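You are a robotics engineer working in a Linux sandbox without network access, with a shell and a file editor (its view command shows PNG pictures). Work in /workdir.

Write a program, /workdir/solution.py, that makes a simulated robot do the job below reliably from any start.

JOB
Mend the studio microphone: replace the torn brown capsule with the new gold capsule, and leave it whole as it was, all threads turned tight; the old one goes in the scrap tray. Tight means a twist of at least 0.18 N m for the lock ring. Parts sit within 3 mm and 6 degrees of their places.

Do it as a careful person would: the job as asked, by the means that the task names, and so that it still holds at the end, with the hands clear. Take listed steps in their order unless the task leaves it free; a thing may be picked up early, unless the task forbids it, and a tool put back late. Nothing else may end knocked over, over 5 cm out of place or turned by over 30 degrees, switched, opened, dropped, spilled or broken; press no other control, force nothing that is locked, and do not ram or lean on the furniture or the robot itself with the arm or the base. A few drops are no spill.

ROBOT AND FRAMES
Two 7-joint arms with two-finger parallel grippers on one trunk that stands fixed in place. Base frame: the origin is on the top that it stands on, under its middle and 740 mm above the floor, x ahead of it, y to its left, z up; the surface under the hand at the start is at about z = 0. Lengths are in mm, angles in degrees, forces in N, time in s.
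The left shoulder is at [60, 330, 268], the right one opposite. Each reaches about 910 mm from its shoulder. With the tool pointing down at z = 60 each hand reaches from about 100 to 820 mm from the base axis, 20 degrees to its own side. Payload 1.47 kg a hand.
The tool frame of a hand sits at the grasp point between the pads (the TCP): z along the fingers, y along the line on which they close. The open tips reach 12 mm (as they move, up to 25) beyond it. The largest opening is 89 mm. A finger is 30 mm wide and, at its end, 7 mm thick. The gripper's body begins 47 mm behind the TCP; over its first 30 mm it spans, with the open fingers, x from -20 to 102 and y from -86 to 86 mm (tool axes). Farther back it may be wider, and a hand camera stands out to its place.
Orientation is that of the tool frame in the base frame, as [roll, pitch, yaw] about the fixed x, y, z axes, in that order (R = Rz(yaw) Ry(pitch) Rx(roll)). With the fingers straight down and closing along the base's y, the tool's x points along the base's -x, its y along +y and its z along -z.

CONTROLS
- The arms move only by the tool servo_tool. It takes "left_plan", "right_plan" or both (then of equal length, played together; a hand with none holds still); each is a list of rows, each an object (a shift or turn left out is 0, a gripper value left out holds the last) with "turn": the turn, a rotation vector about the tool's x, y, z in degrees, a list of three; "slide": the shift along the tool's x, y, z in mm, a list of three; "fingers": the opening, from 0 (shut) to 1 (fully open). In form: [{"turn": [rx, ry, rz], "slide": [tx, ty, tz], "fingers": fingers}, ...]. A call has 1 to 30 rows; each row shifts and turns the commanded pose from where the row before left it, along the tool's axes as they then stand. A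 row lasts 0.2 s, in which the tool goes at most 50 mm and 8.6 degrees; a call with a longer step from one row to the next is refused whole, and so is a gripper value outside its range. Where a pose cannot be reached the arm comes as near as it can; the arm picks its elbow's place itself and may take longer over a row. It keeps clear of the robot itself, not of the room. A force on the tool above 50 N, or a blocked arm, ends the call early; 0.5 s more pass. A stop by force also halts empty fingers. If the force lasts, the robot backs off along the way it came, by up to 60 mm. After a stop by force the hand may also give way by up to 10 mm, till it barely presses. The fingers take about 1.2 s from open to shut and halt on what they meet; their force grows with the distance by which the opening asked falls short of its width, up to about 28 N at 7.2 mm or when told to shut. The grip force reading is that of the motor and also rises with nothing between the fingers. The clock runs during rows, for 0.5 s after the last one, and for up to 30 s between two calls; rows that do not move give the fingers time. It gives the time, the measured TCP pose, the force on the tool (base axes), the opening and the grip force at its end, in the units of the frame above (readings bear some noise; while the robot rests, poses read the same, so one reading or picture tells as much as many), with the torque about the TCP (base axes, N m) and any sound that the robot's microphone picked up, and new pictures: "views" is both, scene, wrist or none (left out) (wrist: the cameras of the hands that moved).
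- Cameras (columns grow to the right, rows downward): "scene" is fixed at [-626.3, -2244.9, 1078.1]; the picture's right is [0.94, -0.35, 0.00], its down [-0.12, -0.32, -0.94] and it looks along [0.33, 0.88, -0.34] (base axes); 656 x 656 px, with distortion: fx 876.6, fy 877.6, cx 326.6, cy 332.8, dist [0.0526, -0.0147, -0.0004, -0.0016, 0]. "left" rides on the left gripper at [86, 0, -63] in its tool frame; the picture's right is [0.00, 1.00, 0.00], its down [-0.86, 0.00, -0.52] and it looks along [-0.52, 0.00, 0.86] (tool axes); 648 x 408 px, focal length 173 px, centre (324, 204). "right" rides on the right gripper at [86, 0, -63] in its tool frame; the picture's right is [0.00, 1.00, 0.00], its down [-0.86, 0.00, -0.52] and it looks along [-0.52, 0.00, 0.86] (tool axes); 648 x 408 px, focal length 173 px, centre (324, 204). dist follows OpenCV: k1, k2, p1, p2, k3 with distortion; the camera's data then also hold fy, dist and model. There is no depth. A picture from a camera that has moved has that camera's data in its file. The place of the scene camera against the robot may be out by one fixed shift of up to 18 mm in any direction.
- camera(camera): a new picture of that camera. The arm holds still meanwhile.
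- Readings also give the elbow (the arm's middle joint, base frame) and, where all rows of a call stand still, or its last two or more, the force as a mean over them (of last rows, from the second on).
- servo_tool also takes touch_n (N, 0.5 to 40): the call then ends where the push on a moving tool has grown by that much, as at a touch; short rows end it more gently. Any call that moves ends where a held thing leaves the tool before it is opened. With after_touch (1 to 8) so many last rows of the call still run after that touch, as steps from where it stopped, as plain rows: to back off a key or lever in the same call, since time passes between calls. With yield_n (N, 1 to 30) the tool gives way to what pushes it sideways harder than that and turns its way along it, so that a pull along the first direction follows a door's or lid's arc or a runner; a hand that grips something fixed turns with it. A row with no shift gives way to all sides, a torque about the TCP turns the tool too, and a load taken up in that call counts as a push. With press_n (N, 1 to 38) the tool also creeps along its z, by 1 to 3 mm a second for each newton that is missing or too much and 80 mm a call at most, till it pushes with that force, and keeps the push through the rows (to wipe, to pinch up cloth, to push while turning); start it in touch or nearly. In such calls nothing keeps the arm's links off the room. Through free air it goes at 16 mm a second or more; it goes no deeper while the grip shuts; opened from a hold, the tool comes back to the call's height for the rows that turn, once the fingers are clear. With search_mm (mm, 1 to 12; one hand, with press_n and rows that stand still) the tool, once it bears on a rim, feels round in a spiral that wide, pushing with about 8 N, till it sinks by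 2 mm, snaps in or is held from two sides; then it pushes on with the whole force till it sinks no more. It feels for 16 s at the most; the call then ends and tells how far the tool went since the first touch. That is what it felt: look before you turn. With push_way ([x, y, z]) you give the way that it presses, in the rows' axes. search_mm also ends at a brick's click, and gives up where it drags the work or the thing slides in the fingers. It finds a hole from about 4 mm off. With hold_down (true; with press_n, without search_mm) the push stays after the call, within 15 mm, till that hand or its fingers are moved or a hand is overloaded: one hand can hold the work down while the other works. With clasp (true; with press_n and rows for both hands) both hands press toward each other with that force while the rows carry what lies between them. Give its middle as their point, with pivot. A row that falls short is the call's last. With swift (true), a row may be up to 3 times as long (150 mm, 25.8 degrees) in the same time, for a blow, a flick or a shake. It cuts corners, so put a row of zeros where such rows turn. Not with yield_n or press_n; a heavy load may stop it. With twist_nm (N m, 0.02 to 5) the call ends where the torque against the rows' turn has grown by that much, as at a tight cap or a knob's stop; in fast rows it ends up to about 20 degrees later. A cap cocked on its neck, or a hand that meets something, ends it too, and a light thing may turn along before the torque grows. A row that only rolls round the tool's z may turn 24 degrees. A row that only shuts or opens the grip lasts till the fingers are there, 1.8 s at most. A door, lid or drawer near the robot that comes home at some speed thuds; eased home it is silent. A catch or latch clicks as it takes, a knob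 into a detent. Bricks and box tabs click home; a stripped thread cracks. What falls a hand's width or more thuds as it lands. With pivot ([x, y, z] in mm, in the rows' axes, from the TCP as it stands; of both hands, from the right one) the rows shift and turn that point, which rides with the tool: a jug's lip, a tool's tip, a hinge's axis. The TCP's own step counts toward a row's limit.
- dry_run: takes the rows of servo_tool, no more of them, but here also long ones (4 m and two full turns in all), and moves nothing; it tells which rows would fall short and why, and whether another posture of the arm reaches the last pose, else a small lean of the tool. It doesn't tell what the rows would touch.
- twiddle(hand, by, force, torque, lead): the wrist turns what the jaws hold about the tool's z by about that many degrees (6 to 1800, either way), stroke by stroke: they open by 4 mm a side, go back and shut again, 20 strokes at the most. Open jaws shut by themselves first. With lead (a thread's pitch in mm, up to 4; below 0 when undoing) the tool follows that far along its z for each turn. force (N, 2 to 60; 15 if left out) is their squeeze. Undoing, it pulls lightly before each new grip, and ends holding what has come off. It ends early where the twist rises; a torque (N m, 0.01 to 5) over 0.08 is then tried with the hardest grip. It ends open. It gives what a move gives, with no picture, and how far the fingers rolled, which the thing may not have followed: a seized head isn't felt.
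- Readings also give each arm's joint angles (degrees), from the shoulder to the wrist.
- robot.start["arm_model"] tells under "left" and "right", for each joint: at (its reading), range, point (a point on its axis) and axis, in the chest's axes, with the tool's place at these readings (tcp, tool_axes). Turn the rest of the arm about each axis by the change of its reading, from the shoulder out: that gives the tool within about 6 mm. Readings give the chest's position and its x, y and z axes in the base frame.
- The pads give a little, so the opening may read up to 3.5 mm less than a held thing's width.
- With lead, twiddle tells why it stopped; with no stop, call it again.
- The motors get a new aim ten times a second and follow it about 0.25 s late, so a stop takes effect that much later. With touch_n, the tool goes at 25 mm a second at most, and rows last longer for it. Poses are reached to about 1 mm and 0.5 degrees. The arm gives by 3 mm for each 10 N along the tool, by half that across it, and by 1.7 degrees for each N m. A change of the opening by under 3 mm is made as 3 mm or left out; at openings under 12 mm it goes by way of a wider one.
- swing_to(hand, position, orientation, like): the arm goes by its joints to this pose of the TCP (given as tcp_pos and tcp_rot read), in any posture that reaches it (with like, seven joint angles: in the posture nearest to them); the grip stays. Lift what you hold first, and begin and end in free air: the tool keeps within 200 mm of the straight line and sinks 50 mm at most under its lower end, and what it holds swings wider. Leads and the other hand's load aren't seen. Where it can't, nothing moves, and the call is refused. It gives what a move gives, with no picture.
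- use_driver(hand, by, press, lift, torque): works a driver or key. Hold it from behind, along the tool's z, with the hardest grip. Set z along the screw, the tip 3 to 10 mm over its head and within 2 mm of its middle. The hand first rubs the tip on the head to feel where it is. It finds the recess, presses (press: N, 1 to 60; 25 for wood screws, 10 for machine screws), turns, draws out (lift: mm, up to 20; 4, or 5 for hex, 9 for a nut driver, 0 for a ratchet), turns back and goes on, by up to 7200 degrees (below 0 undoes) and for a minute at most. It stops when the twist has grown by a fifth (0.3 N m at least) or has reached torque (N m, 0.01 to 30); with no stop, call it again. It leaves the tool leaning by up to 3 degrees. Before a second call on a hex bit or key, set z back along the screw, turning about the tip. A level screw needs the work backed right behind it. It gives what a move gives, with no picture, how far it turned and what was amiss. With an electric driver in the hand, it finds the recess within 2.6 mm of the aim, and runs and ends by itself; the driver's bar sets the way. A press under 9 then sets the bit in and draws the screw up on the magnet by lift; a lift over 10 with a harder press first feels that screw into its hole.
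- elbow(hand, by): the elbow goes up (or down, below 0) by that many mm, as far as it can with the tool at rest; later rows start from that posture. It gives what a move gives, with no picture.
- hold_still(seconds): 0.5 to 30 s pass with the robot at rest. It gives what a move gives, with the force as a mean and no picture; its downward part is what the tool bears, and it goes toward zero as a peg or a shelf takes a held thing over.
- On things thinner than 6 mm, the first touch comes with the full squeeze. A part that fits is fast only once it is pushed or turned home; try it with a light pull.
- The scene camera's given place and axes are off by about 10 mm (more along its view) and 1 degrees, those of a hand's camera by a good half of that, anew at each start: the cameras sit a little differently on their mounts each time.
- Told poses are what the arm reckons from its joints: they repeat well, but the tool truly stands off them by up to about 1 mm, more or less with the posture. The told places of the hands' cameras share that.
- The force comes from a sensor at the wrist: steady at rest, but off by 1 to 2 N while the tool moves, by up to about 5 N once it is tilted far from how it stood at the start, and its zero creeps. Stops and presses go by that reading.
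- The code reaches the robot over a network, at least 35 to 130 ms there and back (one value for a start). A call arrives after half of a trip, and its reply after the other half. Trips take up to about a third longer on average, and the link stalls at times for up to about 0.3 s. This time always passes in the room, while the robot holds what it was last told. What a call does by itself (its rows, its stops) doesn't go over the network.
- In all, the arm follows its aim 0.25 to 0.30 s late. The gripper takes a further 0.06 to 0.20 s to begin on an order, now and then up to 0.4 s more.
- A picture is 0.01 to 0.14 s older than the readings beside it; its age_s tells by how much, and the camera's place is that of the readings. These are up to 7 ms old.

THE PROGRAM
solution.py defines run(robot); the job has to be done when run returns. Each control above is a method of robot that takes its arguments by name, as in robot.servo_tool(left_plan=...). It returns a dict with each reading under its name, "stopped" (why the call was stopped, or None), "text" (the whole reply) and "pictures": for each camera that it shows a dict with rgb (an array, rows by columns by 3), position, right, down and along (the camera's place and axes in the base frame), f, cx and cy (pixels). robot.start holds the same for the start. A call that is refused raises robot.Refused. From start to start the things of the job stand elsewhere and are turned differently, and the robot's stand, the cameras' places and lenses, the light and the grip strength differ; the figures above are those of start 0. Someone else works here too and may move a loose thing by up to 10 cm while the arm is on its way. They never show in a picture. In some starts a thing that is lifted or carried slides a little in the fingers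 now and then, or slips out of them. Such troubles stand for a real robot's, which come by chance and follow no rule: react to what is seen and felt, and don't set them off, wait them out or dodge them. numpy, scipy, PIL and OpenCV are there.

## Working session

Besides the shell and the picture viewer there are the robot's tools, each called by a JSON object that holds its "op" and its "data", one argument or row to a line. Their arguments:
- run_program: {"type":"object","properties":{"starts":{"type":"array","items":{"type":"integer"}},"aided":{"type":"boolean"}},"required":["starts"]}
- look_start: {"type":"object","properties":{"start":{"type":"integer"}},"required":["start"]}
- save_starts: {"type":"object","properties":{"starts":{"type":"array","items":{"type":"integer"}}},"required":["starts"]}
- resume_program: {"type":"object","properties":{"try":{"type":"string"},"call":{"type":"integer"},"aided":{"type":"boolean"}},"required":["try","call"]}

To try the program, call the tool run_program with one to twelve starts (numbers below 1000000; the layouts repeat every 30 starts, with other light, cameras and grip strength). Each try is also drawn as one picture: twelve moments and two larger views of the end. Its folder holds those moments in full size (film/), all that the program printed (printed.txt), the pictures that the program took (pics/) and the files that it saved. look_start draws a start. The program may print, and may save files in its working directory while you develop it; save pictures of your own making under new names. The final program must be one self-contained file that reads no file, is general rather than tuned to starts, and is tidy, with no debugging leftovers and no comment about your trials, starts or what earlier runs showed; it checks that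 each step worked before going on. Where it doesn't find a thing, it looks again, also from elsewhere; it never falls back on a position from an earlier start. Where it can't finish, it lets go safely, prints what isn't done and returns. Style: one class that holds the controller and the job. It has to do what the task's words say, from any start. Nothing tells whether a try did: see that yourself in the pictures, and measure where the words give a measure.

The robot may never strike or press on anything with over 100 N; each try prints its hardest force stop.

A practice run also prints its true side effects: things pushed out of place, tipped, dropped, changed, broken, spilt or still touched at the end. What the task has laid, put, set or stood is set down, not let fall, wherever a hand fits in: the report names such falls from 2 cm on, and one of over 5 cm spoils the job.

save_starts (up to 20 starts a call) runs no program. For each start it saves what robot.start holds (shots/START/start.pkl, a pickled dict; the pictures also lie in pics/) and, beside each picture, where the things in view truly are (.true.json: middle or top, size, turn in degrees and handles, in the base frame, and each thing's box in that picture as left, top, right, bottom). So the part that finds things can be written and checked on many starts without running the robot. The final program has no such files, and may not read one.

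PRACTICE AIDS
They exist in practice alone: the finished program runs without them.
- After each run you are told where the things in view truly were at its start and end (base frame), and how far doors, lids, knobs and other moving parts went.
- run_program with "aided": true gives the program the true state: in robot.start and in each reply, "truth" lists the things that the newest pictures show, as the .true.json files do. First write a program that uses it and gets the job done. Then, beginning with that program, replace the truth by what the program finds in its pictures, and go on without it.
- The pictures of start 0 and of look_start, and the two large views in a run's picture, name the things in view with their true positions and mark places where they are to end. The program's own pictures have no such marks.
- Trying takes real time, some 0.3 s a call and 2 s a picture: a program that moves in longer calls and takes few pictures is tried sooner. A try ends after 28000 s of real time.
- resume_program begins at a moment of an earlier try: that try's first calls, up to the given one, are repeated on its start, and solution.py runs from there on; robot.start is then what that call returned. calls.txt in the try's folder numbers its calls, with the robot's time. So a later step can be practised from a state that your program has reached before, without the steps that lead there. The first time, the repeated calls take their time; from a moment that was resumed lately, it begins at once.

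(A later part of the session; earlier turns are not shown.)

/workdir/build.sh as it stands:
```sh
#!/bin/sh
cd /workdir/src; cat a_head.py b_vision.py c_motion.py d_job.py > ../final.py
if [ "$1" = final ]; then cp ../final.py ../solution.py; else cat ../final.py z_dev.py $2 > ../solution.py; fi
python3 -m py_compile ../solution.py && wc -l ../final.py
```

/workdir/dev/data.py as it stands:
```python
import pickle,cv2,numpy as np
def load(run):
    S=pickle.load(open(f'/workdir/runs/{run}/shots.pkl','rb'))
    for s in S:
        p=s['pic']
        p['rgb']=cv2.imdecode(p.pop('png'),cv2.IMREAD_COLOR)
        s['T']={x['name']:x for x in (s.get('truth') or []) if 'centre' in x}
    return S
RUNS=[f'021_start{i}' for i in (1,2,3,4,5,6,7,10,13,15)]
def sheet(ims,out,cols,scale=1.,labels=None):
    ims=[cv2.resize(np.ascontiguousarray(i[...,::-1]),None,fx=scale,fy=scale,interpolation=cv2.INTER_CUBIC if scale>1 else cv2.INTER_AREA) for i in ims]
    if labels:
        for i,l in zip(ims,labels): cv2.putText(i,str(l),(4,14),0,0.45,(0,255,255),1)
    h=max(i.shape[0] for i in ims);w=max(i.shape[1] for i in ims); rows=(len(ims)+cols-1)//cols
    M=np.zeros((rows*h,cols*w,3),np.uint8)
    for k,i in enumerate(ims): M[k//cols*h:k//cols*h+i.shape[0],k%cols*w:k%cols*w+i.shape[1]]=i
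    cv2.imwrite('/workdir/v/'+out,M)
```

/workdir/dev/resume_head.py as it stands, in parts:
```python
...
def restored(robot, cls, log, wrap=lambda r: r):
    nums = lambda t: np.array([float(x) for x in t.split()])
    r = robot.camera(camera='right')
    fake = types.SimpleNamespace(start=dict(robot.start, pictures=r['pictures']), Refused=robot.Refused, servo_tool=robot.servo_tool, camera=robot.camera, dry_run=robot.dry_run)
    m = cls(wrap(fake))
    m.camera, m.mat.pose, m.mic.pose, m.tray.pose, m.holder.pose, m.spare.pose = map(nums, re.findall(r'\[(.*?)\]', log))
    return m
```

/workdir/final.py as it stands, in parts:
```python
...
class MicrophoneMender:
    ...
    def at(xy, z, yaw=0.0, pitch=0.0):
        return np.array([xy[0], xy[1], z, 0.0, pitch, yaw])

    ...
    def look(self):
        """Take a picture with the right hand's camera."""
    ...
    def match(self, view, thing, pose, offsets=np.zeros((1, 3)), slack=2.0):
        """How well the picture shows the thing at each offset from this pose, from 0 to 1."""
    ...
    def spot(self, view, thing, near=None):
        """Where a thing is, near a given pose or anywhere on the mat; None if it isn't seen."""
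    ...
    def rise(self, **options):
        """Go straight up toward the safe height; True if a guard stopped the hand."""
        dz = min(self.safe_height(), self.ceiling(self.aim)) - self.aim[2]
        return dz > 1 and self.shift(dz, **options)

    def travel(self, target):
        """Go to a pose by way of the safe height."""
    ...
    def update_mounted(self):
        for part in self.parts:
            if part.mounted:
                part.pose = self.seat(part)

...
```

```bash
cd /workdir && cat src/c_motion.py
```

```text
    # ---------------------------------------------------------------- readings and moves

    def measured(self):
        """The hand's pose as read, with the yaw counted as far as the wrist is wound."""
        tool = Rotation.from_euler('xyz', self.state['right_tcp_rot'], degrees=True).as_matrix()
        pose = self.pose_of(self.state['right_tcp_pos'], tool @ self.DOWN)
        wound = self.neutral_yaw(pose) - self.state['right_joint angles'][6]
        pose[5] += 360 * round((wound - pose[5]) / 360)
        return pose

    def neutral_yaw(self, xy):
        """The yaw of the hand at this place with the wrist in the middle of its range."""
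        dx, dy = xy[:2] - self.SHOULDER
        return np.degrees(np.arctan2(dy, dx)) - 180

    def wrench(self):
        return np.r_[self.state['right_ft_force'], self.state['right_moment']] - self.zero

    def tare(self):
        self.send([{}] * 3, self.aim)
        self.zero = self.zero + self.wrench()

    def send(self, rows, end, **options):
        """Play rows that lead to the pose end; return why they stopped early, if they did."""
        self.calls += 1
        if self.calls > self.MAX_CALLS:
            raise TimeoutError('the job takes too many moves')
        self.state = self.robot.servo_tool(right_plan=rows, **options)
        stop, text = self.state['stopped'] or '', self.state['text']
        self.heard += ''.join(line for line in text.splitlines() if line.startswith('heard'))
        if "row's line" in stop:
            self.aim = np.r_[end[:2], self.measured()[2], end[3:]]
        elif stop or 'out of reach' in text:
            self.aim = self.measured()
            if 'torque' not in stop and 'left the tool' not in stop:
                raise RuntimeError(stop or 'a pose is out of reach')
        else:
            self.aim = end
        return stop

    def play(self, path, **options):
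        """Send the hand through a list of poses."""
        rows = []
        for last, pose in zip([self.aim, *path], path):
            tool = self.rotation(last) @ self.DOWN
            turn = Rotation.from_matrix(tool.T @ self.rotation(pose) @ self.DOWN)
            rows.append({'turn': turn.as_rotvec(degrees=True).round(5).tolist(),
                         'slide': ((pose[:3] - last[:3]) @ tool).round(5).tolist()})
        for first in range(0, len(rows), 30):
            stop = self.send(rows[first:first + 30], path[:first + 30][-1], **options)
            if stop:
                return stop
        return ''

    def move(self, target, step=45, turn=8, rest=0, **options):
        """Go straight to a pose, by step mm and turn degrees a row; True if a guard stopped it."""
        for _ in range(8):
            start = self.aim.copy()
            path = []
            if turn > 8:                        # fast rows may only roll round the tool's z
                start[3:5] = target[3:5]
                path.append(start)
            way = target - start
            count = np.ceil(max(np.linalg.norm(way[:3]) / step, np.linalg.norm(way[3:]) / turn))
            path += list(np.linspace(start, target, max(int(count), 1) + 1)[1:]) + [target] * rest
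            stop = self.play(path, **options)
            if 'left the tool' not in stop:
                return bool(stop)
            self.check_hold()
        raise RuntimeError('the part keeps shifting in the jaws')

    def shift(self, dz, **options):
        return self.move(self.aim + [0, 0, dz, 0, 0, 0], **options)

    def spin(self, yaw):
        if abs(yaw - self.aim[5]) > 0.1:
            self.move(self.at(self.aim, self.aim[2], yaw), turn=23)

    def grip(self, opening):
        self.send([{'fingers': min(opening / 89, 1.0)}], self.aim)

    def settle(self, target, **options):
        """Go to a pose and take out what the arm misses it by."""
        self.move(target, **options)
        for _ in range(3):
            miss = target[:2] - self.measured()[:2]
            if np.abs(miss).max() < 0.45:
                break
            self.move(self.aim + np.r_[0.8 * miss, 0, 0, 0, 0])

    def lower(self, z, step, touch):
        """Go down to this height or until the hand bears on something; True if it does."""
        self.tare()
        bottom = self.aim + [0, 0, z - self.measured()[2], 0, 0, 0]
        for _ in range(8):
            if self.aim[2] <= bottom[2] or not self.move(bottom, step=step, touch_n=touch):
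                break
            self.shift(-2, rest=2)
            if self.wrench()[2] > 1.8:
                self.shift(self.measured()[2] - self.aim[2])
                return True
        return False

    def feed(self, dz, count, done):
        """Go on by dz at a time, yielding sideways, until done(force); True if it came to that."""
        self.tare()
        aside = np.zeros(2)
        for _ in range(count):
            force = self.wrench()[:3]
            aside = 0.7 * aside + 0.25 * force[:2] if abs(force[2]) > 1.5 else np.zeros(2)
            self.move(self.aim + np.r_[aside, dz, 0, 0, 0], rest=2)
            if done(abs(self.wrench()[2])):
                return True
        return False

    def ceiling(self, xy):
        """How high the arm can hold the fingers down over this place."""
        return 130 + (705 - np.linalg.norm(xy[:2] - self.SHOULDER)) / 0.32

    def within_reach(self, xy, z):
        """The nearest place to xy over which the arm reaches this height."""
        way = xy[:2] - self.SHOULDER
        return self.SHOULDER + way * min(1, (705 - 0.32 * (z - 130)) / np.linalg.norm(way))

    def top(self):
        """The height of the microphone with what is on it."""
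        return self.MAT_Z + max([self.mic.height] + [part.seat + part.height
                                                     for part in self.parts if part.mounted])

    def safe_height(self):
        """The TCP height that takes the hand, and the part in it, over everything."""
        below = self.TIPS if self.held is None else self.held.grip + self.slid + 9
        return self.top() + below + 15

    def rise(self, **options):
        """Go straight up toward the safe height; True if a guard stopped the hand."""
        dz = min(self.safe_height(), self.ceiling(self.aim)) - self.aim[2]
        return dz > 1 and self.shift(dz, **options)

    def travel(self, target):
        """Go to a pose by way of the safe height."""
        high = max(self.safe_height(), target[2])
        if np.linalg.norm((target - self.aim)[[0, 1, 5]]) > 6:
            self.rise()
            if self.aim[2] < high - 1:
                self.move(self.at(self.within_reach(self.aim, high), high, self.aim[5]))
            if abs(target[5] - self.aim[5]) > 60:
                self.spin(np.clip(target[5], *self.neutral_yaw(self.aim) + [-165, 165]))
            self.move(self.at(self.within_reach(target, high), high, target[5]))
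            if np.abs(self.measured() - self.aim).max() > 1.5:
                self.aim = self.measured()
            if target[2] < self.ceiling(target) < high:
                self.move(self.at(target, self.ceiling(target), target[5]))
        if np.linalg.norm(target - self.aim) > 0.5:
            self.move(target)

    def stow_left_hand(self):
        """Swing the left hand round its shoulder, out of the right one's way."""
        tool = Rotation.from_euler('xyz', self.state['left_tcp_rot'], degrees=True).as_matrix()
        arm = np.r_[self.state['left_tcp_pos'][:2] - self.LEFT_SHOULDER, 0]
        swing = 65 - np.degrees(np.arctan2(arm[1], arm[0]))
        count = int(abs(swing) / 5) + 1
        turn = np.array([0, 0, swing / count])
        slide = Rotation.from_rotvec(turn, degrees=True).apply(arm) - arm
        row = {'turn': (turn @ tool).tolist(), 'slide': (slide @ tool).tolist()}
        self.state = self.robot.servo_tool(left_plan=[row] * count)
        if self.state['stopped']:
            raise RuntimeError(self.state['stopped'])

    # ---------------------------------------------------------------- room for parts and hand

    def obstacles(self, besides):
        """Upright cylinders (x, y, radius, top) round the other things."""
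        return np.array([[*thing.pose[:2], np.hypot(*points[:, :2].T).max(),
                          thing.pose[2] + points[:, 2].max()]
                         for thing in self.things if thing.pose is not None and thing is not besides
                         and not (thing.mounted and besides is self.mic)
                         for points, _ in thing.solids]).reshape(-1, 4)

    def room(self, xy, thing):
        """The gap to the other things that a thing would have at this place."""
        others = self.obstacles(thing)
        gaps = np.linalg.norm(others[:, :2] - xy[:2], axis=1) - others[:, 2] - thing.radius
        return gaps.min(initial=np.inf)

    def underside(self, pose, opening):
        """Points on the underside of the hand and its camera at this pose."""
        faces = [(0, 16, opening / 2 + 13, -23), (0, 16, opening / 2 + 48, 18),
                 (-5, 32, 57, 47), (-75, 38, 20, 56), (44, 18, 22, 78), (0, 50, 55, 110)]
        return self.placed(np.vstack([self.grid(half_x, half_y, 8) + [x, 0, z]
                                      for x, half_x, half_y, z in faces]), pose)

    @staticmethod
    def gap(points, obstacles):
        aside = np.linalg.norm(points[:, None, :2] - obstacles[:, :2], axis=-1) - obstacles[:, 2]
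        return np.maximum(aside, points[:, 2:] - obstacles[:, 3]).min()

    def clearance(self, pose, opening, obstacles):
        """The room round the hand at this pose; something may lean just behind the mat."""
        points = self.underside(pose, opening)
        ahead, _, up = ((points - self.mat.pose[:3]) @ self.rotation(self.mat.pose)).T
        return min(self.gap(points, obstacles), (self.MAT_HALF[0] + 25 + up / 3 - ahead).min())

    def best_yaw(self, thing, z, opening, pitch=0.0):
        """The yaw nearest to zero at which the hand gets at a thing with room to spare."""
        yaws = [yaw for yaw in range(-300, 61, 15) if abs(yaw - self.neutral_yaw(thing.pose)) < 168]
        obstacles = self.obstacles(thing)
        return max(yaws, key=lambda yaw: min(
            self.clearance(self.at(thing.pose, z, yaw, pitch), opening, obstacles), 14) - abs(yaw) / 90)

    def parking_place(self, part):
        """A free place on the mat that leaves the hand its way to the new capsule and the tray."""
        obstacles = self.obstacles(part)
        errands = [self.at(self.tray.pose, self.MAT_Z + 35, pitch=30)]
        if not self.new.mounted:
            errands.append(self.holder.pose + [0, 0, self.IN_HOLDER + self.new.grip, 0, 0, 0])
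        hands = np.vstack([self.underside(pose, self.new.open) for pose in errands])

        def merit(xy):
            itself = np.array([[*xy[:2], part.radius, self.MAT_Z + part.height]])
            gap = min(self.room(xy, part), self.gap(hands, itself),
                      self.clearance(self.at(xy, self.MAT_Z + part.grip), part.open, obstacles))
            return min(gap, 26) - 0.02 * np.linalg.norm(xy[:2] - self.mic.pose[:2])

        places = [xy for xy in self.placed(self.grid(*self.MAT_HALF - 36, 20), self.mat.pose)
                  if 240 < np.linalg.norm(xy[:2] - self.SHOULDER) < 660
                  and np.linalg.norm(xy[:2] - self.LEFT_SHOULDER) > 215 and self.neutral_yaw(xy) > -168]
        return self.at(max(places, key=merit), self.MAT_Z)
```

```bash
cd /workdir && cat src/d_job.py; cat src/z_dev.py; cat dev/resume_head.py; cat dev/ed.py
```

```text
    # ---------------------------------------------------------------- finding things

    def seat(self, part):
        """The pose of a part on the microphone."""
        return self.at(self.mic.pose, self.MAT_Z + part.seat, self.mic.pose[5] * part.keyed)

    def update_mounted(self):
        for part in self.parts:
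            if part.mounted:
                part.pose = self.seat(part)

    def find_work(self):
        """Roughly find the mat and the microphone on it, from here or from elsewhere."""
        for lookout in (None, (330, -100), (330, 120), (300, -280)):
            if lookout:
                self.move(self.at(lookout, 400))
            view = self.look()
            mats = [self.at((340, 60), self.MAT_Z, yaw) for yaw in range(-90, 90, 4)]
            mat = self.search(view, self.mat, mats, self.grid(160, 300, 10), 5)
            mat = self.fit([view], self.mat, mat, [20, 20, 0, 0, 0, 4], (10, 5))
            if self.match(view, self.mat, mat, slack=5)[0] > self.SEEN:
                self.mat.pose = mat
                self.mic.pose = self.spot(self.look(), self.mic)
                if self.mic.pose is not None:
                    return
        raise RuntimeError('the microphone is not to be seen')

    def survey(self):
        """Calibrate the camera on the edges of the mat, and find everything on it."""
        for thing in self.things:
            thing.pose, thing.mounted = None, thing in self.shell or thing is self.old
        self.find_work()
        self.update_mounted()
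        views = [self.look()]
        self.move(self.at(self.within_reach(self.mic.pose, 340), 340))
        for yaw in (0, -90, -180, -270):
            self.spin(yaw)
            views.append(self.look())
        self.spin(0)
        for side in (-100, 100):
            self.move(self.at(self.within_reach(self.mic.pose[:2] + [40, side], 290), 290))
            views.append(self.look())
        self.mat.pose = self.fit(views, self.mat, self.mat.pose,
                                 [10, 10, 0, 0, 0, 3, 8, 8, 8, 1, 1, 1], (10, 5, 3, 2))
        if np.median([self.match(view, self.mat, self.mat.pose)[0] for view in views]) < self.SEEN:
            raise RuntimeError('the camera could not be calibrated')
        self.mic.pose = self.fit(views, self.mic, self.mic.pose, [10, 10, 0, 0, 0, 0], (8, 4, 2, 2))
        self.update_mounted()

        for thing in (self.tray, self.holder, self.spare):
            sightings = [self.spot(view, thing) for view in views[1::2] + views[-1:]]
            poses = [self.fit(views, thing, pose, [4, 4, 0, 0, 0, 15])
                     for pose in sightings if pose is not None]
            if poses:                           # some views are blocked, so the best three decide
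                thing.pose = max(poses, key=lambda pose: sum(sorted(
                    self.match(view, thing, pose)[0] for view in views)[-3:]))
            elif thing is not self.spare:
                thing.pose = self.find(thing)

    def find(self, thing):
        """See where a thing stands: where it was, elsewhere in view, or from other places."""
        for lookout in (None, (70, 0), (40, -150), (40, 150), (-60, 0), (140, -80), (140, 80)):
            if lookout:
                self.travel(self.at(self.within_reach(self.mic.pose[:2] + lookout, 300), 300))
            view = self.look()
            pose = None if thing.pose is None else self.spot(view, thing, thing.pose)
            if pose is None:
                pose = self.spot(view, thing)
            if pose is not None:
                return pose
        raise RuntimeError(f'the {thing.name} is not to be seen')

    def hover(self, thing, z, yaw=lambda: 0.0):
        """Bring the hand over a thing, following it if somebody has moved it."""
        for _ in range(6):
            self.travel(self.at(thing.pose, z, yaw()))
            pose = self.find(thing)
            if thing is not self.mic or np.linalg.norm(pose[:2] - thing.pose[:2]) > 1.5:
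                thing.pose = pose
                self.update_mounted()
            if np.linalg.norm(pose[:2] - self.aim[:2]) < 2.5:
                return
        raise RuntimeError(f'the {thing.name} keeps moving')

    def approach(self, thing, gap, yaw):
        """Come down in two stages, with a look after each, until the TCP is gap over a thing."""
        for above in (gap + 40, gap):
            self.hover(thing, self.MAT_Z + thing.height + above, yaw)

    def hover_mic(self, yaw=0.0):
        self.hover(self.mic, self.safe_height(), lambda: yaw)

    def check_hold(self):
        """Make sure that the part is still in the jaws, and see how far it has slid down."""
        part = self.held
        if part is None:
            return
        there = abs(self.state['right_gripper_width'] - part.width) < 3
        if part in (self.foam, self.new):
            view = self.look()
            view.hand = np.zeros(6)
            self.slid = -self.height_error(view, part, self.at((0, 0), -part.grip), -28, 8)[0]
            if part is self.foam:               # the jaws don't shut on it, so look for its blue
                warmth = self.sample(view.tint, self.project(view, self.grid(6, 18, 2)))[:, 1]
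                there = np.median(warmth) < -0.18
        if not there:
            raise RuntimeError(f'the {part.name} has slipped out')

    # ---------------------------------------------------------------- handling parts

    def grasp(self, part, yaw=0.0):
        """Go down round a part from above it and close the jaws."""
        self.settle(self.at(part.pose, self.aim[2], yaw))
        if self.lower(part.pose[2] + part.grip, 5, 5):
            raise RuntimeError(f'the hand met something on its way to the {part.name}')
        self.settle(self.at(part.pose, self.aim[2], yaw))
        self.grip(part.close)
        self.tare()
        if abs(self.state['right_gripper_width'] - part.width) > 3:
            self.lost = part if part in self.shell else None
            raise RuntimeError(f'the jaws missed the {part.name}')

    def take_hold(self, part):
        self.held, self.slid = part, 0.0
        part.mounted, part.pose = False, None

    def release(self, opening):
        part, self.held = self.held, None
        self.grip(opening)
        return part

    def fetch(self, part):
        """Pick a part up from the mat."""
        z = part.pose[2] + part.grip
        self.rise()
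        self.grip(part.open)
        self.approach(part, self.TIPS + 5, lambda: self.best_yaw(part, z, part.open))
        self.grasp(part, self.aim[5])
        self.take_hold(part)
        self.shift(12, step=3)
        self.check_hold()

    def park(self):
        """Stand the held part on a free place of the mat."""
        self.check_hold()
        place = self.parking_place(self.held)
        z = self.MAT_Z + self.held.grip
        self.travel(self.at(place, z + self.slid + 25))
        self.lower(z - 2, 2, 3)
        part = self.release(self.held.open)
        part.pose = place
        self.shift(80)
        part.pose = self.find(part)

    def take_off(self, part):
        """Lift a part of the shell off the microphone and park it."""
        if not part.mounted:
            return
        if part is self.basket and not self.unlocked:
            self.unscrew()
        self.rise()
        self.grip(part.open)
        self.hover_mic()
        self.grasp(part)
        seated = self.aim.copy()
        self.take_hold(part)
        if part is self.basket:                 # the loose ring clings to its thread at first
            self.unlocked = not self.feed(2, 8, lambda force: force > 12)
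            free = self.unlocked and not self.rise(step=5, touch_n=9) and not self.screen_caught()
        else:
            free = not self.rise(step=5, touch_n=9)
        if not free:
            self.move(seated, step=2.5, touch_n=12)
            self.put_back()
            raise RuntimeError(f'the {part.name} does not come off by itself')
        self.park()

    def screen_caught(self):
        """Whether the inner screen has been drawn up from its seat."""
        error, match = self.height_error(self.look(), self.screen, self.screen.pose, -3, 45)
        return error > 6 and match > self.SEEN

    def put_back(self):
        """Let go of the held part on the microphone."""
        self.release(self.held.open).mounted = True
        self.update_mounted()

    def put_on(self, part):
        """Bring a part of the shell back and let it down onto its seat."""
        if not part.mounted:
            self.fetch(part)
            self.hover_mic()
            self.check_hold()
            rim = self.top() + part.grip + self.slid
            for dx in (0, 2, -2):
                self.settle(self.at(self.mic.pose[:2] + [dx, 0], self.aim[2]))
                self.lower(self.seat(part)[2] + part.grip - 1.5, 2.5, 3.5)
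                if self.measured()[2] < rim - 15:
                    break
                self.move(self.at(self.aim, rim + 20), step=5)
            else:
                raise RuntimeError(f'the {part.name} does not go on')
            self.put_back()
        if part is self.basket:
            self.tighten()
        else:
            self.check_seat(part)

    def check_seat(self, part):
        """See that a part is down on its seat, and nudge it there if it is not."""
        self.hover_mic()
        error, match = self.height_error(self.look(), part, part.pose, -3, 45)
        if match < self.SEEN:
            self.lost = part
            raise RuntimeError(f'the {part.name} is not on the microphone')
        if error > 2:
            touch = self.top() + self.TIPS
            self.move(self.at(part.pose, touch + error + 10))
            self.grip(0)
            self.lower(touch - 4, 2, 4)
            high = self.measured()[2] - touch
            self.shift(15)
            if high > 2.5:
                raise RuntimeError(f'the {part.name} stands {high:.0f} mm too high')

    # ---------------------------------------------------------------- the lock ring

    def reach_ring(self):
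        """Bring the open jaws round the lock ring, by a touch of the palm on the head basket."""
        touch = self.MAT_Z + self.basket.seat + self.basket.height - self.PALM
        self.rise()
        self.grip(self.RING + 14)
        self.hover_mic()
        self.settle(self.at(self.mic.pose, touch + 10), step=20)
        if not self.lower(touch - 5, 1, 2.5) or abs(self.measured()[2] - touch) > 3:
            raise RuntimeError('the head basket is not at its height')
        return self.aim[:3] + [0, 0, 1.5]

    def on_ring(self, centre, yaw):
        """The hand's pose on the ring at some yaw of a stroke, following the thread."""
        return self.at(centre, centre[2] + self.PITCH * (yaw + 270) / 360, yaw)

    def grip_ring(self, centre, yaw):
        self.move(self.on_ring(centre, yaw), turn=23)
        self.tare()
        self.grip(0)
        if abs(self.state['right_gripper_width'] - self.RING) > 3:
            raise RuntimeError('the jaws missed the lock ring')

    def unscrew(self):
        """Turn the ring stroke by stroke, until it follows a light pull."""
        centre = self.reach_ring()
        for stroke in range(10):
            self.grip_ring(centre, -270)
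            if stroke == 0:
                self.move(self.on_ring(centre, -260), turn=1)
            self.move(self.on_ring(centre, 0), turn=15, twist_nm=0.15)
            self.shift(3.5, rest=2)
            self.unlocked = self.wrench()[2] > -2
            self.shift(-3.5)
            self.grip(self.RING + 10)
            if self.unlocked:
                return
            self.undone += self.aim[5] + 270
        raise RuntimeError('the lock ring does not come off')

    def tighten(self):
        """Run the ring down, slowly near the end of its thread, and turn it tight."""
        centre = self.reach_ring()
        self.unlocked = False
        for stroke in range(12):
            self.grip_ring(centre, 0)
            quick = np.clip(self.undone - 130, 0, 270)
            press = [0, 0, -1 if stroke == 0 else 0, 0, 0, 0]
            met = quick > 0 and self.move(self.on_ring(centre, -quick) + press, turn=14, twist_nm=0.15)
            if not met and quick < 270:
                met = self.move(self.on_ring(centre, -270), turn=1.6, twist_nm=0.09)
            for _ in range(30 if met else 0):
                self.move(self.aim - [0, 0, 0, 0, 0, 0.4], rest=2)
                if self.wrench()[5] > self.TIGHT:
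                    break
            tight = met and self.wrench()[5] > self.TIGHT
            self.undone += self.aim[5]
            self.grip(self.RING + 10)
            if tight:
                break
        else:
            raise RuntimeError('the lock ring does not get tight')
        if self.undone > 360:
            self.take_off(self.basket)
            raise RuntimeError('the lock ring jammed on its thread')
        self.rise()
        self.spin(0)

    # ---------------------------------------------------------------- the capsules

    def gauge_slot(self):
        """Find how the capsule, and so its slot, is turned, by its faces as seen from right above."""
        self.move(self.at(self.within_reach(self.mic.pose[:2] + [86, 0], self.aim[2]), self.aim[2]))
        view = self.look()
        patch = np.moveaxis(np.mgrid[-7:7.1:0.25, -14:14.1:0.5, :1], 0, -1)[:, :, 0]

        def sharpness(yaw):
            points = self.placed(patch, self.at(self.mic.pose, self.top() - 6, yaw))
            profile = self.sample(view.log, self.project(view, points)).mean(axis=1)
            return (np.diff(profile, axis=0) ** 2).sum()

        self.mic.pose[5] = max(np.arange(-90, 90, 0.25), key=sharpness)
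        self.update_mounted()

    def pull_old(self):
        self.rise()
        self.grip(self.old.open)
        self.hover_mic()
        self.gauge_slot()
        self.hover_mic(self.mic.pose[5])
        self.grasp(self.old, self.mic.pose[5])
        start, self.heard = self.aim.copy(), ''
        z = self.measured()[2]
        self.feed(1.2, 24, lambda force: 'pop' in self.heard or self.measured()[2] > z + 3)
        if 'pop' not in self.heard and abs(self.wrench()[2]) > 6:
            self.move(start, step=1)
            raise RuntimeError('the torn capsule does not come out')
        self.take_hold(self.old)
        self.shift(12, step=3)
        self.check_hold()

    def tray_litter(self):
        """The share of the tray's floor that something covers."""
        view = self.look()
        floor = self.project(view, self.placed(self.grid(32, 40, 2) + [0, 0, 8], self.tray.pose))
        floor = floor[self.uncovered(self.cover(view, self.tray, self.tray.pose), floor)]
        return np.mean(self.sample(view.tint, floor)[:, 2] < self.RED[0][2]) if len(floor) else 0

    def scrap_old(self):
        """Pull the torn capsule and lay it in the tray, leaning so that it settles on its face."""
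        if self.old.mounted:
            self.pull_old()
        if self.held is self.old:
            low = self.MAT_Z + 35
            self.approach(self.tray, 105, lambda: self.best_yaw(self.tray, low, self.old.open, 30))
            self.check_hold()
            above = self.aim.copy()
            place = self.placed(np.array([8, 0, 0]), self.at(self.tray.pose, 0, above[5]))
            self.move(self.at(place, 110, above[5], 30))
            self.move(self.at(place, low + 25, above[5], 30))
            self.lower(low - 15, 1.5, 2.5)
            self.release(self.old.width + 10)
            self.shift(60)
            self.move(above)
        self.hover(self.tray, 140, lambda: self.aim[5])
        if self.tray_litter() < 0.04:
            raise RuntimeError('the torn capsule is not in the tray')

    def enter_slot(self):
        """Feel the held capsule's blade into its slot."""
        yaw = self.mic.pose[5]
        self.hover_mic(yaw)
        self.check_hold()
        rim = self.top() + self.new.grip + self.slid
        for offset in sorted(self.grid(2.4, 3.6, 1.2)[:, :2], key=np.linalg.norm):
            self.settle(self.at(self.mic.pose[:2] + offset, rim + 4, yaw))
            self.feed(-1.5, 11, lambda force: force > 2)
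            if self.measured()[2] < rim - 3.5:
                return
            self.move(self.at(self.aim, rim + 4, yaw))
        raise RuntimeError('the gold capsule does not find its slot')

    def fit_new(self):
        """Put the gold capsule into its slot and press it home with the fingertips."""
        if self.held is None and not self.new.mounted:
            self.rise()
            self.grip(self.new.open)
            self.approach(self.holder, self.TIPS + 15, lambda: self.holder.pose[5])
            self.new.pose = self.holder.pose + [0, 0, self.IN_HOLDER, 0, 0, 0]
            self.grasp(self.new, self.new.pose[5])
            self.take_hold(self.new)
            self.shift(20, step=3)
        self.heard = ''
        if self.held is self.new:
            self.enter_slot()
            self.put_back()
        above = self.at(self.mic.pose, self.top() + self.TIPS + 7, self.mic.pose[5])
        self.travel(above)
        self.grip(0)
        self.feed(-2, 22, lambda force: 'snap' in self.heard or force > 42)
        self.move(above, step=5)
        if 'snap' not in self.heard:
            raise RuntimeError('the gold capsule does not snap home')

    # ---------------------------------------------------------------- the job

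    def recover(self):
        """Get the hand clear after trouble: park what it holds, and look for what it has lost."""
        self.send([{}] * 5, self.aim)
        try:
            self.check_hold()
        except RuntimeError:
            self.lost, self.held = self.held, None
        if self.held is None:
            self.grip(self.state['right_gripper_width'] + 14)
        if self.mic.pose is None:
            return
        self.rise(step=8)
        if self.held in self.shell:
            self.park()
        if self.lost is not None:
            part = self.lost
            part.mounted, part.pose = False, None
            self.hover_mic()
            part.mounted = self.height_error(self.look(), part, self.seat(part), -3, 45)[1] > 0.6
            self.update_mounted()
            if not part.mounted and part in self.shell:
                part.pose = self.find(part)
            self.lost = None

    def let_go(self):
        """Set down what is held and lift the hand clear, as far as that can be done."""
        self.calls, self.lost = 0, None
        with suppress(RuntimeError, TimeoutError, self.robot.Refused):
            self.recover()
            if self.held is not None:
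                self.park()

    def attempt(self, step, *arguments):
        for tried in range(self.TRIES):
            try:
                if tried:
                    self.recover()
                return step(*arguments)
            except (RuntimeError, self.robot.Refused) as trouble:
                if tried == self.TRIES - 1:
                    raise
                print(f'Trying again: {trouble}')

    def run(self):
        steps = [('stow the left hand', self.stow_left_hand), ('find the microphone', self.survey)]
        steps += [(f'take off the {part.name}', self.take_off, part) for part in self.shell]
        steps += [('scrap the torn capsule', self.scrap_old), ('fit the gold one', self.fit_new)]
        steps += [(f'put the {part.name} back', self.put_on, part) for part in self.shell[::-1]]
        try:
            while steps:
                self.attempt(*steps[0][1:])
                steps.pop(0)
            self.shift(40)
            print('The microphone is mended.')
        except (RuntimeError, TimeoutError, self.robot.Refused) as trouble:
            self.let_go()
            print(f'Stopped: {trouble}. Not done: {"; ".join(step[0] for step in steps)}.')


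def run(robot):
    MicrophoneMender(robot).run()


import contextlib, pickle, traceback, sys
np.set_printoptions(precision=1, suppress=True, linewidth=200)
TN = {'gold capsule in its holder': 'new gold capsule', 'microphone': 'studio microphone', 'gold capsule': 'new gold capsule', 'torn capsule': 'torn brown capsule'}
class Tap:
    def __init__(s, r): s.r = r; s.start = r.start; s.Refused = r.Refused; s.shots = []; s.T = {}; s.st = r.start; s.n = 0; s.fresh = {}
    def servo_tool(s, **k):
        s.n += 1; s.st = s.r.servo_tool(**k); stop = s.st['stopped']
        h = [l for l in s.st['text'].splitlines() if l.startswith('heard')]
        if h or (stop and "row's line" not in stop and 'torque' not in stop): print('   !', s.n, s.st['clock'], h, (stop or '')[:90], s.st['right_tcp_pos'], s.st['right_gripper_width'])
        return s.st
    def camera(s, camera):
        s.n += 1; r = s.r.camera(camera=camera); pic = dict(r['pictures'][camera]); pic['png'] = cv2.imencode('.png', pic.pop('rgb'))[1]
        f = sys._getframe(2); tag = []
        while f and len(tag) < 3:
            if f.f_code.co_name not in ('look', 'wrapped', 'attempt', 'run', '<genexpr>'): tag.append(f.f_code.co_name)
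            f = f.f_back
        s.shots.append({'tag': '/'.join(tag[::-1]), 'cam': camera, 'pic': pic, 'n': s.n, 'st': {k: v for k, v in s.st.items() if k not in ('pictures', 'truth', 'arm_model')}, 'truth': r.get('truth')})
        s.fresh = {x['name']: x for x in r.get('truth', []) if 'centre' in x}; s.T.update(s.fresh)
        return r
class Dev(MicrophoneMender):
    def tr(s, thing):
        t = s.robot.fresh.get(TN.get(thing.name, thing.name))
        return '' if not t else f"T{np.array(t['centre'][:2]).astype(int)} z{t['foot_top_z'][0]:.0f} y{t['yaw'] + 90:.0f} t{t['tilt']}"
    def say(s, *a): print(f"{s.state['clock']:.0f} c{s.robot.n} s{len(s.robot.shots) - 1}", *a)
    def attempt(s, step, *a):
        s.say('STEP', step.__name__, a[0].name if a else ''); return super().attempt(step, *a)
    def survey(s):
        super().survey(); s.say('cam', s.camera, 'mat', s.mat.pose, *[f'{t.name} {t.pose}' for t in (s.mic, s.tray, s.holder, s.spare)])
    def spot(s, view, thing, near=None):
        p = super().spot(view, thing, near)
        s.say('spot', thing.name, 'wide' if near is None else 'near', None if p is None else f'{p[[0, 1, 5]]} q{s.match(view, thing, p)[0]:.2f}', s.tr(thing)); return p
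    def height_error(s, view, part, pose, a, b):
        r = super().height_error(view, part, pose, a, b); s.say('height', part.name, 'err %.1f q%.2f' % r, s.tr(part), 'tcp', s.measured()[:3]); return r
    def lower(s, z, step, touch):
        r = super().lower(z, step, touch); s.say('lower', round(z, 1), r, s.measured()[:3]); return r
    def feed(s, dz, count, done):
        L = []
        def d(f): L.append(f'{s.measured()[2]:.1f}:{f:.1f}'); return done(f)
        r = super().feed(dz, count, d); s.say('feed', dz, r, *L[-7:]); return r
    def grip(s, w):
        m = s.wrench()[5]; super().grip(w)
        if w < 57 or abs(m) > .1: s.say('grip', w, s.state['right_gripper_width'], 'Mz %.2f' % m, 'undone %.0f' % s.undone, s.measured()[[0, 1, 2, 5]])
    def gauge_slot(s):
        super().gauge_slot(); s.say('slot yaw %.1f' % s.mic.pose[5], s.tr(s.old))
    def tray_litter(s):
        r = super().tray_litter(); s.say('litter %.2f' % r); return r
    def parking_place(s, part):
        p = super().parking_place(part); s.say('place', p[:2] - s.mic.pose[:2]); return p
def run(robot):
    tap = Tap(robot)
    with open('log.txt', 'w') as f, contextlib.redirect_stdout(f):
        try: m = Dev(tap); m.run(); m.say('END')
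        except Exception: print('CRASH', traceback.format_exc()[-900:])
        finally: pickle.dump(tap.shots, open('shots.pkl', 'wb'))
    print(*[l[:200] for l in open('log.txt') if l.startswith(('Trying', 'Stopped', 'The mic', 'CRASH'))], end='')

import re, types
def restored(robot, cls, log, wrap=lambda r: r):
    nums = lambda t: np.array([float(x) for x in t.split()])
    r = robot.camera(camera='right')
    fake = types.SimpleNamespace(start=dict(robot.start, pictures=r['pictures']), Refused=robot.Refused, servo_tool=robot.servo_tool, camera=robot.camera, dry_run=robot.dry_run)
    m = cls(wrap(fake))
    m.camera, m.mat.pose, m.mic.pose, m.tray.pose, m.holder.pose, m.spare.pose = map(nums, re.findall(r'\[(.*?)\]', log))
    return m
def sub(path,old,new,count=1):
    p='/workdir/src/'+path; s=open(p).read()
    assert s.count(old)>=1,('missing',old[:70])
    assert count!=1 or s.count(old)==1,('ambiguous',old[:70])
    open(p,'w').write(s.replace(old,new))
def between(path,a,b,new):
    p='/workdir/src/'+path; s=open(p).read(); i=s.index(a); j=s.index(b,i) if b else len(s)
    open(p,'w').write(s[:i]+new+s[j:])
A,B,C,D,Z='a_head.py','b_vision.py','c_motion.py','d_job.py','z_dev.py'
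```

```bash
cd /workdir && ls runs | tail -8; ls runs/040*; ls dev; cat dev/show.py dev/t12.py dev/t7.py; cat solution.py | tail -40; grep -n "" runs/039_start33200/log.txt | tail -50
```

```text
039_start33152
039_start33200
039_start33215
039_start33250
039_start33283
039_start33315
039_start33359
040_start33200
calls.txt
film
film.png
pics
printed.txt
solution.py
base.py
cal1.py
cal2.py
cams.pkl
data.py
dims.py
dims2.py
dims3.py
e1.py
e10.py
e11.py
e12.py
e13.py
e14.py
e15.py
e16.py
e17.py
e2.py
e3.py
e4.py
e5.py
e6.py
e7.py
e8.py
e9.py
ed.py
head.py
kin.py
mv.py
off.py
resume_head.py
show.py
solution_035.py
src_035
src_039
sum.sh
t1.py
t10.py
t11.py
t12.py
t2.py
t3.py
t4.py
t5.py
t6.py
t7.py
t8.py
t9.py
tail.py
v1.py
vis.py
import sys; sys.path.insert(0,'/workdir/dev')
from data import *
S=load(sys.argv[1]); idx=eval(sys.argv[2]); 
sheet([S[i]['pic']['rgb'] for i in idx],'s.png',int(sys.argv[3]),float(sys.argv[4]),[f"{i} {S[i]['tag']}" for i in idx])
print([(i,s['tag']) for i,s in enumerate(S)])
from t7 import *
for run,idx in (('039_start33200',[29,30,31,32,33,34,35,36]),('034_start19044',[29,30,33,35,81,82,83,84])):
    S,m,view=restore(run); m.screen.pose=None
    for i in idx:
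        v=view(i); t=time.time(); out=[]
        for th in (m.screen,m.screen.fallen):
            p=m.spot(v,th); out.append(None if p is None else (p[[0,1,5]].round(0).tolist(),round(float(m.match(v,th,p)[0]),2)))
        print(run,i,v.hand[[0,1,2,5]].round(0),out,'%.0fs'%(time.time()-t))
import sys,re,glob,os; sys.path.insert(0,'/workdir'); sys.path.insert(0,'/workdir/dev')
from data import *; from final import *; import time
np.set_printoptions(precision=1,suppress=True)
class Fake:
    def __init__(s,S): s.S=S; s.start=dict(S[0]['st'],pictures={'right':S[0]['pic']})
    def camera(s,camera): return {'pictures':{'right':s.cur['pic']}}
def nums(t): return np.array([float(x) for x in t.split()])
def restore(run):
    S=load(run); m=MicrophoneMender(Fake(S)); L=open(f'/workdir/runs/{run}/log.txt').read()
    g=re.search(r'cam \[(.*?)\] mat \[(.*?)\] microphone \[(.*?)\]',L)
    m.camera,m.mat.pose,m.mic.pose=map(nums,g.groups()); m.L=L
    def view(i): m.robot.cur=S[i]; m.state=S[i]['st']; return m.look()
    return S,m,view
if __name__=='__main__':
  for d in sorted(glob.glob('/workdir/runs/02[4-9]_*/log.txt')+glob.glob('/workdir/runs/03*/log.txt')):
    run=d.split('/')[-2]
    if 'slot yaw' not in open(d).read(): continue
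    S,m,view=restore(run); i=[i for i,s in enumerate(S) if 'gauge_slot' in s['tag']][-1]; v=view(i)
    t=S[i]['T']['torn brown capsule']; m.mic.pose[:2]+=np.array(t['centre'][:2])-S[0]['T']['studio microphone']['centre'][:2]
    out=[]
    for img in (v.log,v.rgb):
      for hx,hy in ((7,14),(7,11)):
        patch=np.stack([*np.mgrid[-hx:hx+.1:.25,-hy:hy+.1:.5]],-1); patch=np.dstack([patch,np.zeros(patch.shape[:2])])
        def sharp(yaw):
            p=m.sample(img,m.project(v,m.placed(patch,m.at(m.mic.pose,196,yaw)))).mean(1); return (np.diff(p,axis=0)**2).sum()
        out.append(max(np.arange(-90,90,.25),key=sharp))
    print(run,'true',t['yaw']+90,'old',re.search('slot yaw (\S+)',m.L).group(1),out)
                self.attempt(*steps[0][1:])
                steps.pop(0)
            self.shift(40)
            print('The microphone is mended.')
        except (RuntimeError, TimeoutError, self.robot.Refused) as trouble:
            self.let_go()
            print(f'Stopped: {trouble}. Not done: {"; ".join(step[0] for step in steps)}.')


def run(robot):
    MicrophoneMender(robot).run()

import re, types
def restored(robot, cls, log, wrap=lambda r: r):
    nums = lambda t: np.array([float(x) for x in t.split()])
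    r = robot.camera(camera='right')
    fake = types.SimpleNamespace(start=dict(robot.start, pictures=r['pictures']), Refused=robot.Refused, servo_tool=robot.servo_tool, camera=robot.camera, dry_run=robot.dry_run)
    m = cls(wrap(fake))
    m.camera, m.mat.pose, m.mic.pose, m.tray.pose, m.holder.pose, m.spare.pose = map(nums, re.findall(r'\[(.*?)\]', log))
    return m
LOG = '''20 c17 s8 cam [-3.   6.3  8.6  0.5 -0.2 -0.1] mat [305.   80.8  12.    0.    0.   -0.1] microphone [305.   80.4  12.    0.    0.    0. ] scrap tray [ 378.6 -108.1   12.     0.     0.    -0. ] gold capsule in its holder [325.3 210.1  12.    0.    0.    0.3] empty holder [385.2 279.9  12.    0.    0.   -0.1]'''
def run(robot):
    m = restored(robot, MicrophoneMender, LOG)
    m.new.mounted = True; m.update_mounted()
    m.move(m.at((404, 160), 250)); m.move(m.at((305, 80), 250))
    first = True
    for y in range(-200, 401, 100):
        line = []
        for x in (205, 305, 405):
            s = ''
            for yaw in range(0, -316, -45):
                if abs(yaw - m.neutral_yaw(np.array([x, y]))) > 170: s += '.'; continue
                rows = [{'turn': [0, 0, -yaw / 2]}, {'slide': (np.r_[x - 305, y - 80, 0] @ m.rotation(m.at((0, 0), 0, yaw / 2)) @ m.DOWN).tolist()}, {'turn': [0, 0, -yaw / 2]}, {'slide': [0, 0, 209]}, {'turn': [0, -25, 0]}, {'turn': [0, 75, 0]}]
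                r = robot.dry_run(right_plan=rows); t = r['text']
                bad = re.findall(r'[Rr]ow (\d+)', t)
                if first and bad: print({k: v for k, v in r.items() if k != 'pictures'}); first = False
                s += bad[0] if bad else 'o'
            line.append(s)
        print(y, *line)
    print(robot.dry_run(right_plan=[{'slide': [0, 0, 5]}]))
133:550 c385 s64 spot inner screen near [413.6 211.2  -0.1] q0.48 
134:Trying again: the inner screen keeps moving
135:561 c392 s65 spot inner screen near [413.3 205.3  -0.1] q0.50 
136:565 c396 s66 spot inner screen near None 
137:565 c396 s66 spot inner screen wide None 
138:571 c401 s67 spot inner screen near [402.2 194.8  -0.1] q0.66 
139:574 c404 s68 spot inner screen near [414.5 209.   -0.1] q0.47 
140:578 c408 s69 spot inner screen near [415.  206.1  -0.1] q0.46 
141:579 c410 s70 spot inner screen near [414.7 206.2  -0.1] q0.46 
142:581 c412 s71 spot inner screen near None 
143:581 c412 s71 spot inner screen wide None 
144:587 c416 s72 spot inner screen near [402.7 195.2  -0.1] q0.66 
145:590 c419 s73 spot inner screen near None 
146:590 c419 s73 spot inner screen wide None 
147:595 c423 s74 spot inner screen near [404.7 194.4  -0.1] q0.75 
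148:600 c426 s75 spot inner screen near None 
149:600 c426 s75 spot inner screen wide [400.5 207.4  -0.1] q0.49 
150:604 c430 s76 spot inner screen near None 
151:604 c430 s76 spot inner screen wide None 
152:610 c434 s77 spot inner screen near [401.2 195.1  -0.1] q0.70 
153:614 c437 s78 spot inner screen near None 
154:614 c437 s78 spot inner screen wide None 
155:620 c441 s79 spot inner screen near [402.9 194.3  -0.1] q0.67 
156:624 c444 s80 spot inner screen near None 
157:624 c444 s80 spot inner screen wide [401.7 208.8  -0.1] q0.48 
158:Trying again: the inner screen keeps moving
159:637 c451 s81 spot inner screen near None 
160:637 c451 s81 spot inner screen wide None 
161:641 c455 s82 spot inner screen near [403.4 194.5  -0.1] q0.66 
162:646 c458 s83 spot inner screen near [413.7 209.7  -0.1] q0.48 
163:649 c462 s84 spot inner screen near [414.1 206.6  -0.1] q0.47 
164:650 c464 s85 spot inner screen near [413.5 205.8  -0.1] q0.46 
165:652 c466 s86 spot inner screen near None 
166:652 c466 s86 spot inner screen wide None 
167:657 c470 s87 spot inner screen near [401.9 194.5  -0.1] q0.62 
168:662 c473 s88 spot inner screen near None 
169:662 c473 s88 spot inner screen wide [402.8 208.8  -0.1] q0.48 
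170:667 c477 s89 spot inner screen near None 
171:667 c477 s89 spot inner screen wide None 
172:672 c481 s90 spot inner screen near [404.3 194.9  -0.1] q0.71 
173:675 c484 s91 spot inner screen near None 
174:675 c484 s91 spot inner screen wide None 
175:680 c488 s92 spot inner screen near [401.7 194.1  -0.1] q0.62 
176:684 c491 s93 spot inner screen near None 
177:684 c491 s93 spot inner screen wide [400.2 207.   -0.1] q0.50 
178:689 c495 s94 spot inner screen near None 
179:689 c495 s94 spot inner screen wide None 
180:694 c499 s95 spot inner screen near [401.3 195.1  -0.1] q0.64 
181:Stopped: the inner screen keeps moving. Not done: put the inner screen back; put the head basket back; put the windscreen back.
182:697 c501 s95 END
```

```bash
cd /workdir && cat > dev/r1.py <<'EOF'
LOG = open('/workdir/runs/039_start33200/log.txt').read() if False else '''20 c17 s8 cam [-3.   6.3  8.6  0.5 -0.2 -0.1] mat [305.   80.8  12.    0.    0.   -0.1] microphone [305.   80.4  12.    0.    0.    0. ] scrap tray [ 378.6 -108.1   12.     0.     0.    -0. ] gold capsule in its holder [325.3 210.1  12.    0.    0.    0.3] empty holder [385.2 279.9  12.    0.    0.   -0.1]'''
def run(robot):
    m = restored(robot, MicrophoneMender, LOG)
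    m.new.mounted = True; m.update_mounted()
    m.foam.pose = m.at((205, 2), 12); m.basket.pose = m.at((203, 141), 12)
    f = m.screen.fallen
    m.rise()
    f.pose = m.spot(m.look(), f, m.at((406, 194), 12)); print(f.pose, m.aim)
    for yaw in (-90, -270):
        m.travel(m.at(f.pose, 130, yaw)); v = m.look(); p = m.spot(v, f, f.pose); print(yaw, p, m.match(v, f, p))
        cv2.imwrite(f'h130_{-yaw}.png', v.rgb[..., ::-1])
        m.travel(m.at(f.pose, 85, yaw)); v = m.look(); p = m.spot(v, f, f.pose); print(yaw, p, m.match(v, f, p))
        cv2.imwrite(f'h85_{-yaw}.png', v.rgb[..., ::-1])
EOF
./build.sh final >/dev/null; cat final.py dev/resume_head.py dev/r1.py | sed "s|open('/workdir/runs/039_start33200/log.txt').read() if False else ||" > solution.py; python3 -m py_compile solution.py
```

```text
(no output)
```

{"op": "resume_program", "data": {
  "try": "039_start33200",
  "call": 253
}}

```text
start 33200: the program ran to its end; ended at 397 s after 16 calls; force stops 0; side effects: none; picture: runs/041_start33200/film.png
truly, at the start (base frame, mm): windscreen middle [305.0, 80.0, 199.0], turned -90.0 degrees; new gold capsule middle [325.0, 210.0, 44.0], turned -90.0 degrees; lock ring middle [305.0, 80.0, 151.0], turned -90.0 degrees; mic scrap top [380.0, -110.0, 16.0], turned -90.0 degrees; studio microphone middle [305.0, 80.0, 90.0], turned -90.0 degrees; scrap tray middle [380.0, -110.0, 23.0], turned -90.0 degrees; microphone board middle [305.0, 80.0, 16.0], turned -90.0 degrees; microphone leaflet middle [584.0, 207.0, 133.0], turned -92.0 degrees
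truly, at the end (base frame, mm): inner screen middle [406.0, 194.0, 30.0], turned -2.0 degrees; head basket middle [203.0, 141.0, 45.0], turned -90.0 degrees; windscreen middle [205.0, 2.0, 49.0], turned -91.0 degrees; lock ring middle [203.0, 139.0, 20.0], turned -180.0 degrees; studio microphone middle [305.0, 80.0, 90.0], turned -90.0 degrees; microphone board middle [305.0, 80.0, 16.0], turned -90.0 degrees; microphone leaflet middle [584.0, 207.0, 133.0], turned -92.0 degrees; scrap tray middle [380.0, -110.0, 23.0], turned -90.0 degrees
[405.52093242 191.14144209  12.           0.           0.
  87.50344887] [ 4.0460e+02  1.6010e+02  2.4225e+02 -1.0000e-01  1.0000e-01 -1.0000e-01]
-90 [406.76435356 189.71564561  12.           0.           0.
  87.57874485] [0.96790913]
[ WARN:0@10.031] global loadsave.cpp:1063 imwrite_ Unsupported depth image for selected encoder is fallbacked to CV_8U.
-90 [406.90528666 190.56211238  12.           0.           0.
  87.83940094] [0.98002383]
-270 [404.93970627 190.89058116  12.           0.           0.
  87.78109033] [0.89402188]
-270 [404.81953951 191.4256461   12.           0.           0.
  87.70709986] [0.95066051]
```

```bash
cd /workdir/runs/041_start33200 && ls && python3 -c "
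import cv2,numpy as np
I=[cv2.imread(f) for f in ('h130_90.png','h130_270.png','h85_90.png','h85_270.png')]
I=[cv2.resize(i[60:330,200:450],None,fx=2.4,fy=2.4,interpolation=cv2.INTER_CUBIC) for i in I]
cv2.imwrite('/workdir/v/s.png',np.vstack([np.hstack(I[:2]),np.hstack(I[2:])]))"
```

```text
calls.txt
film
film.png
h130_270.png
h130_90.png
h85_270.png
h85_90.png
pics
printed.txt
solution.py
```

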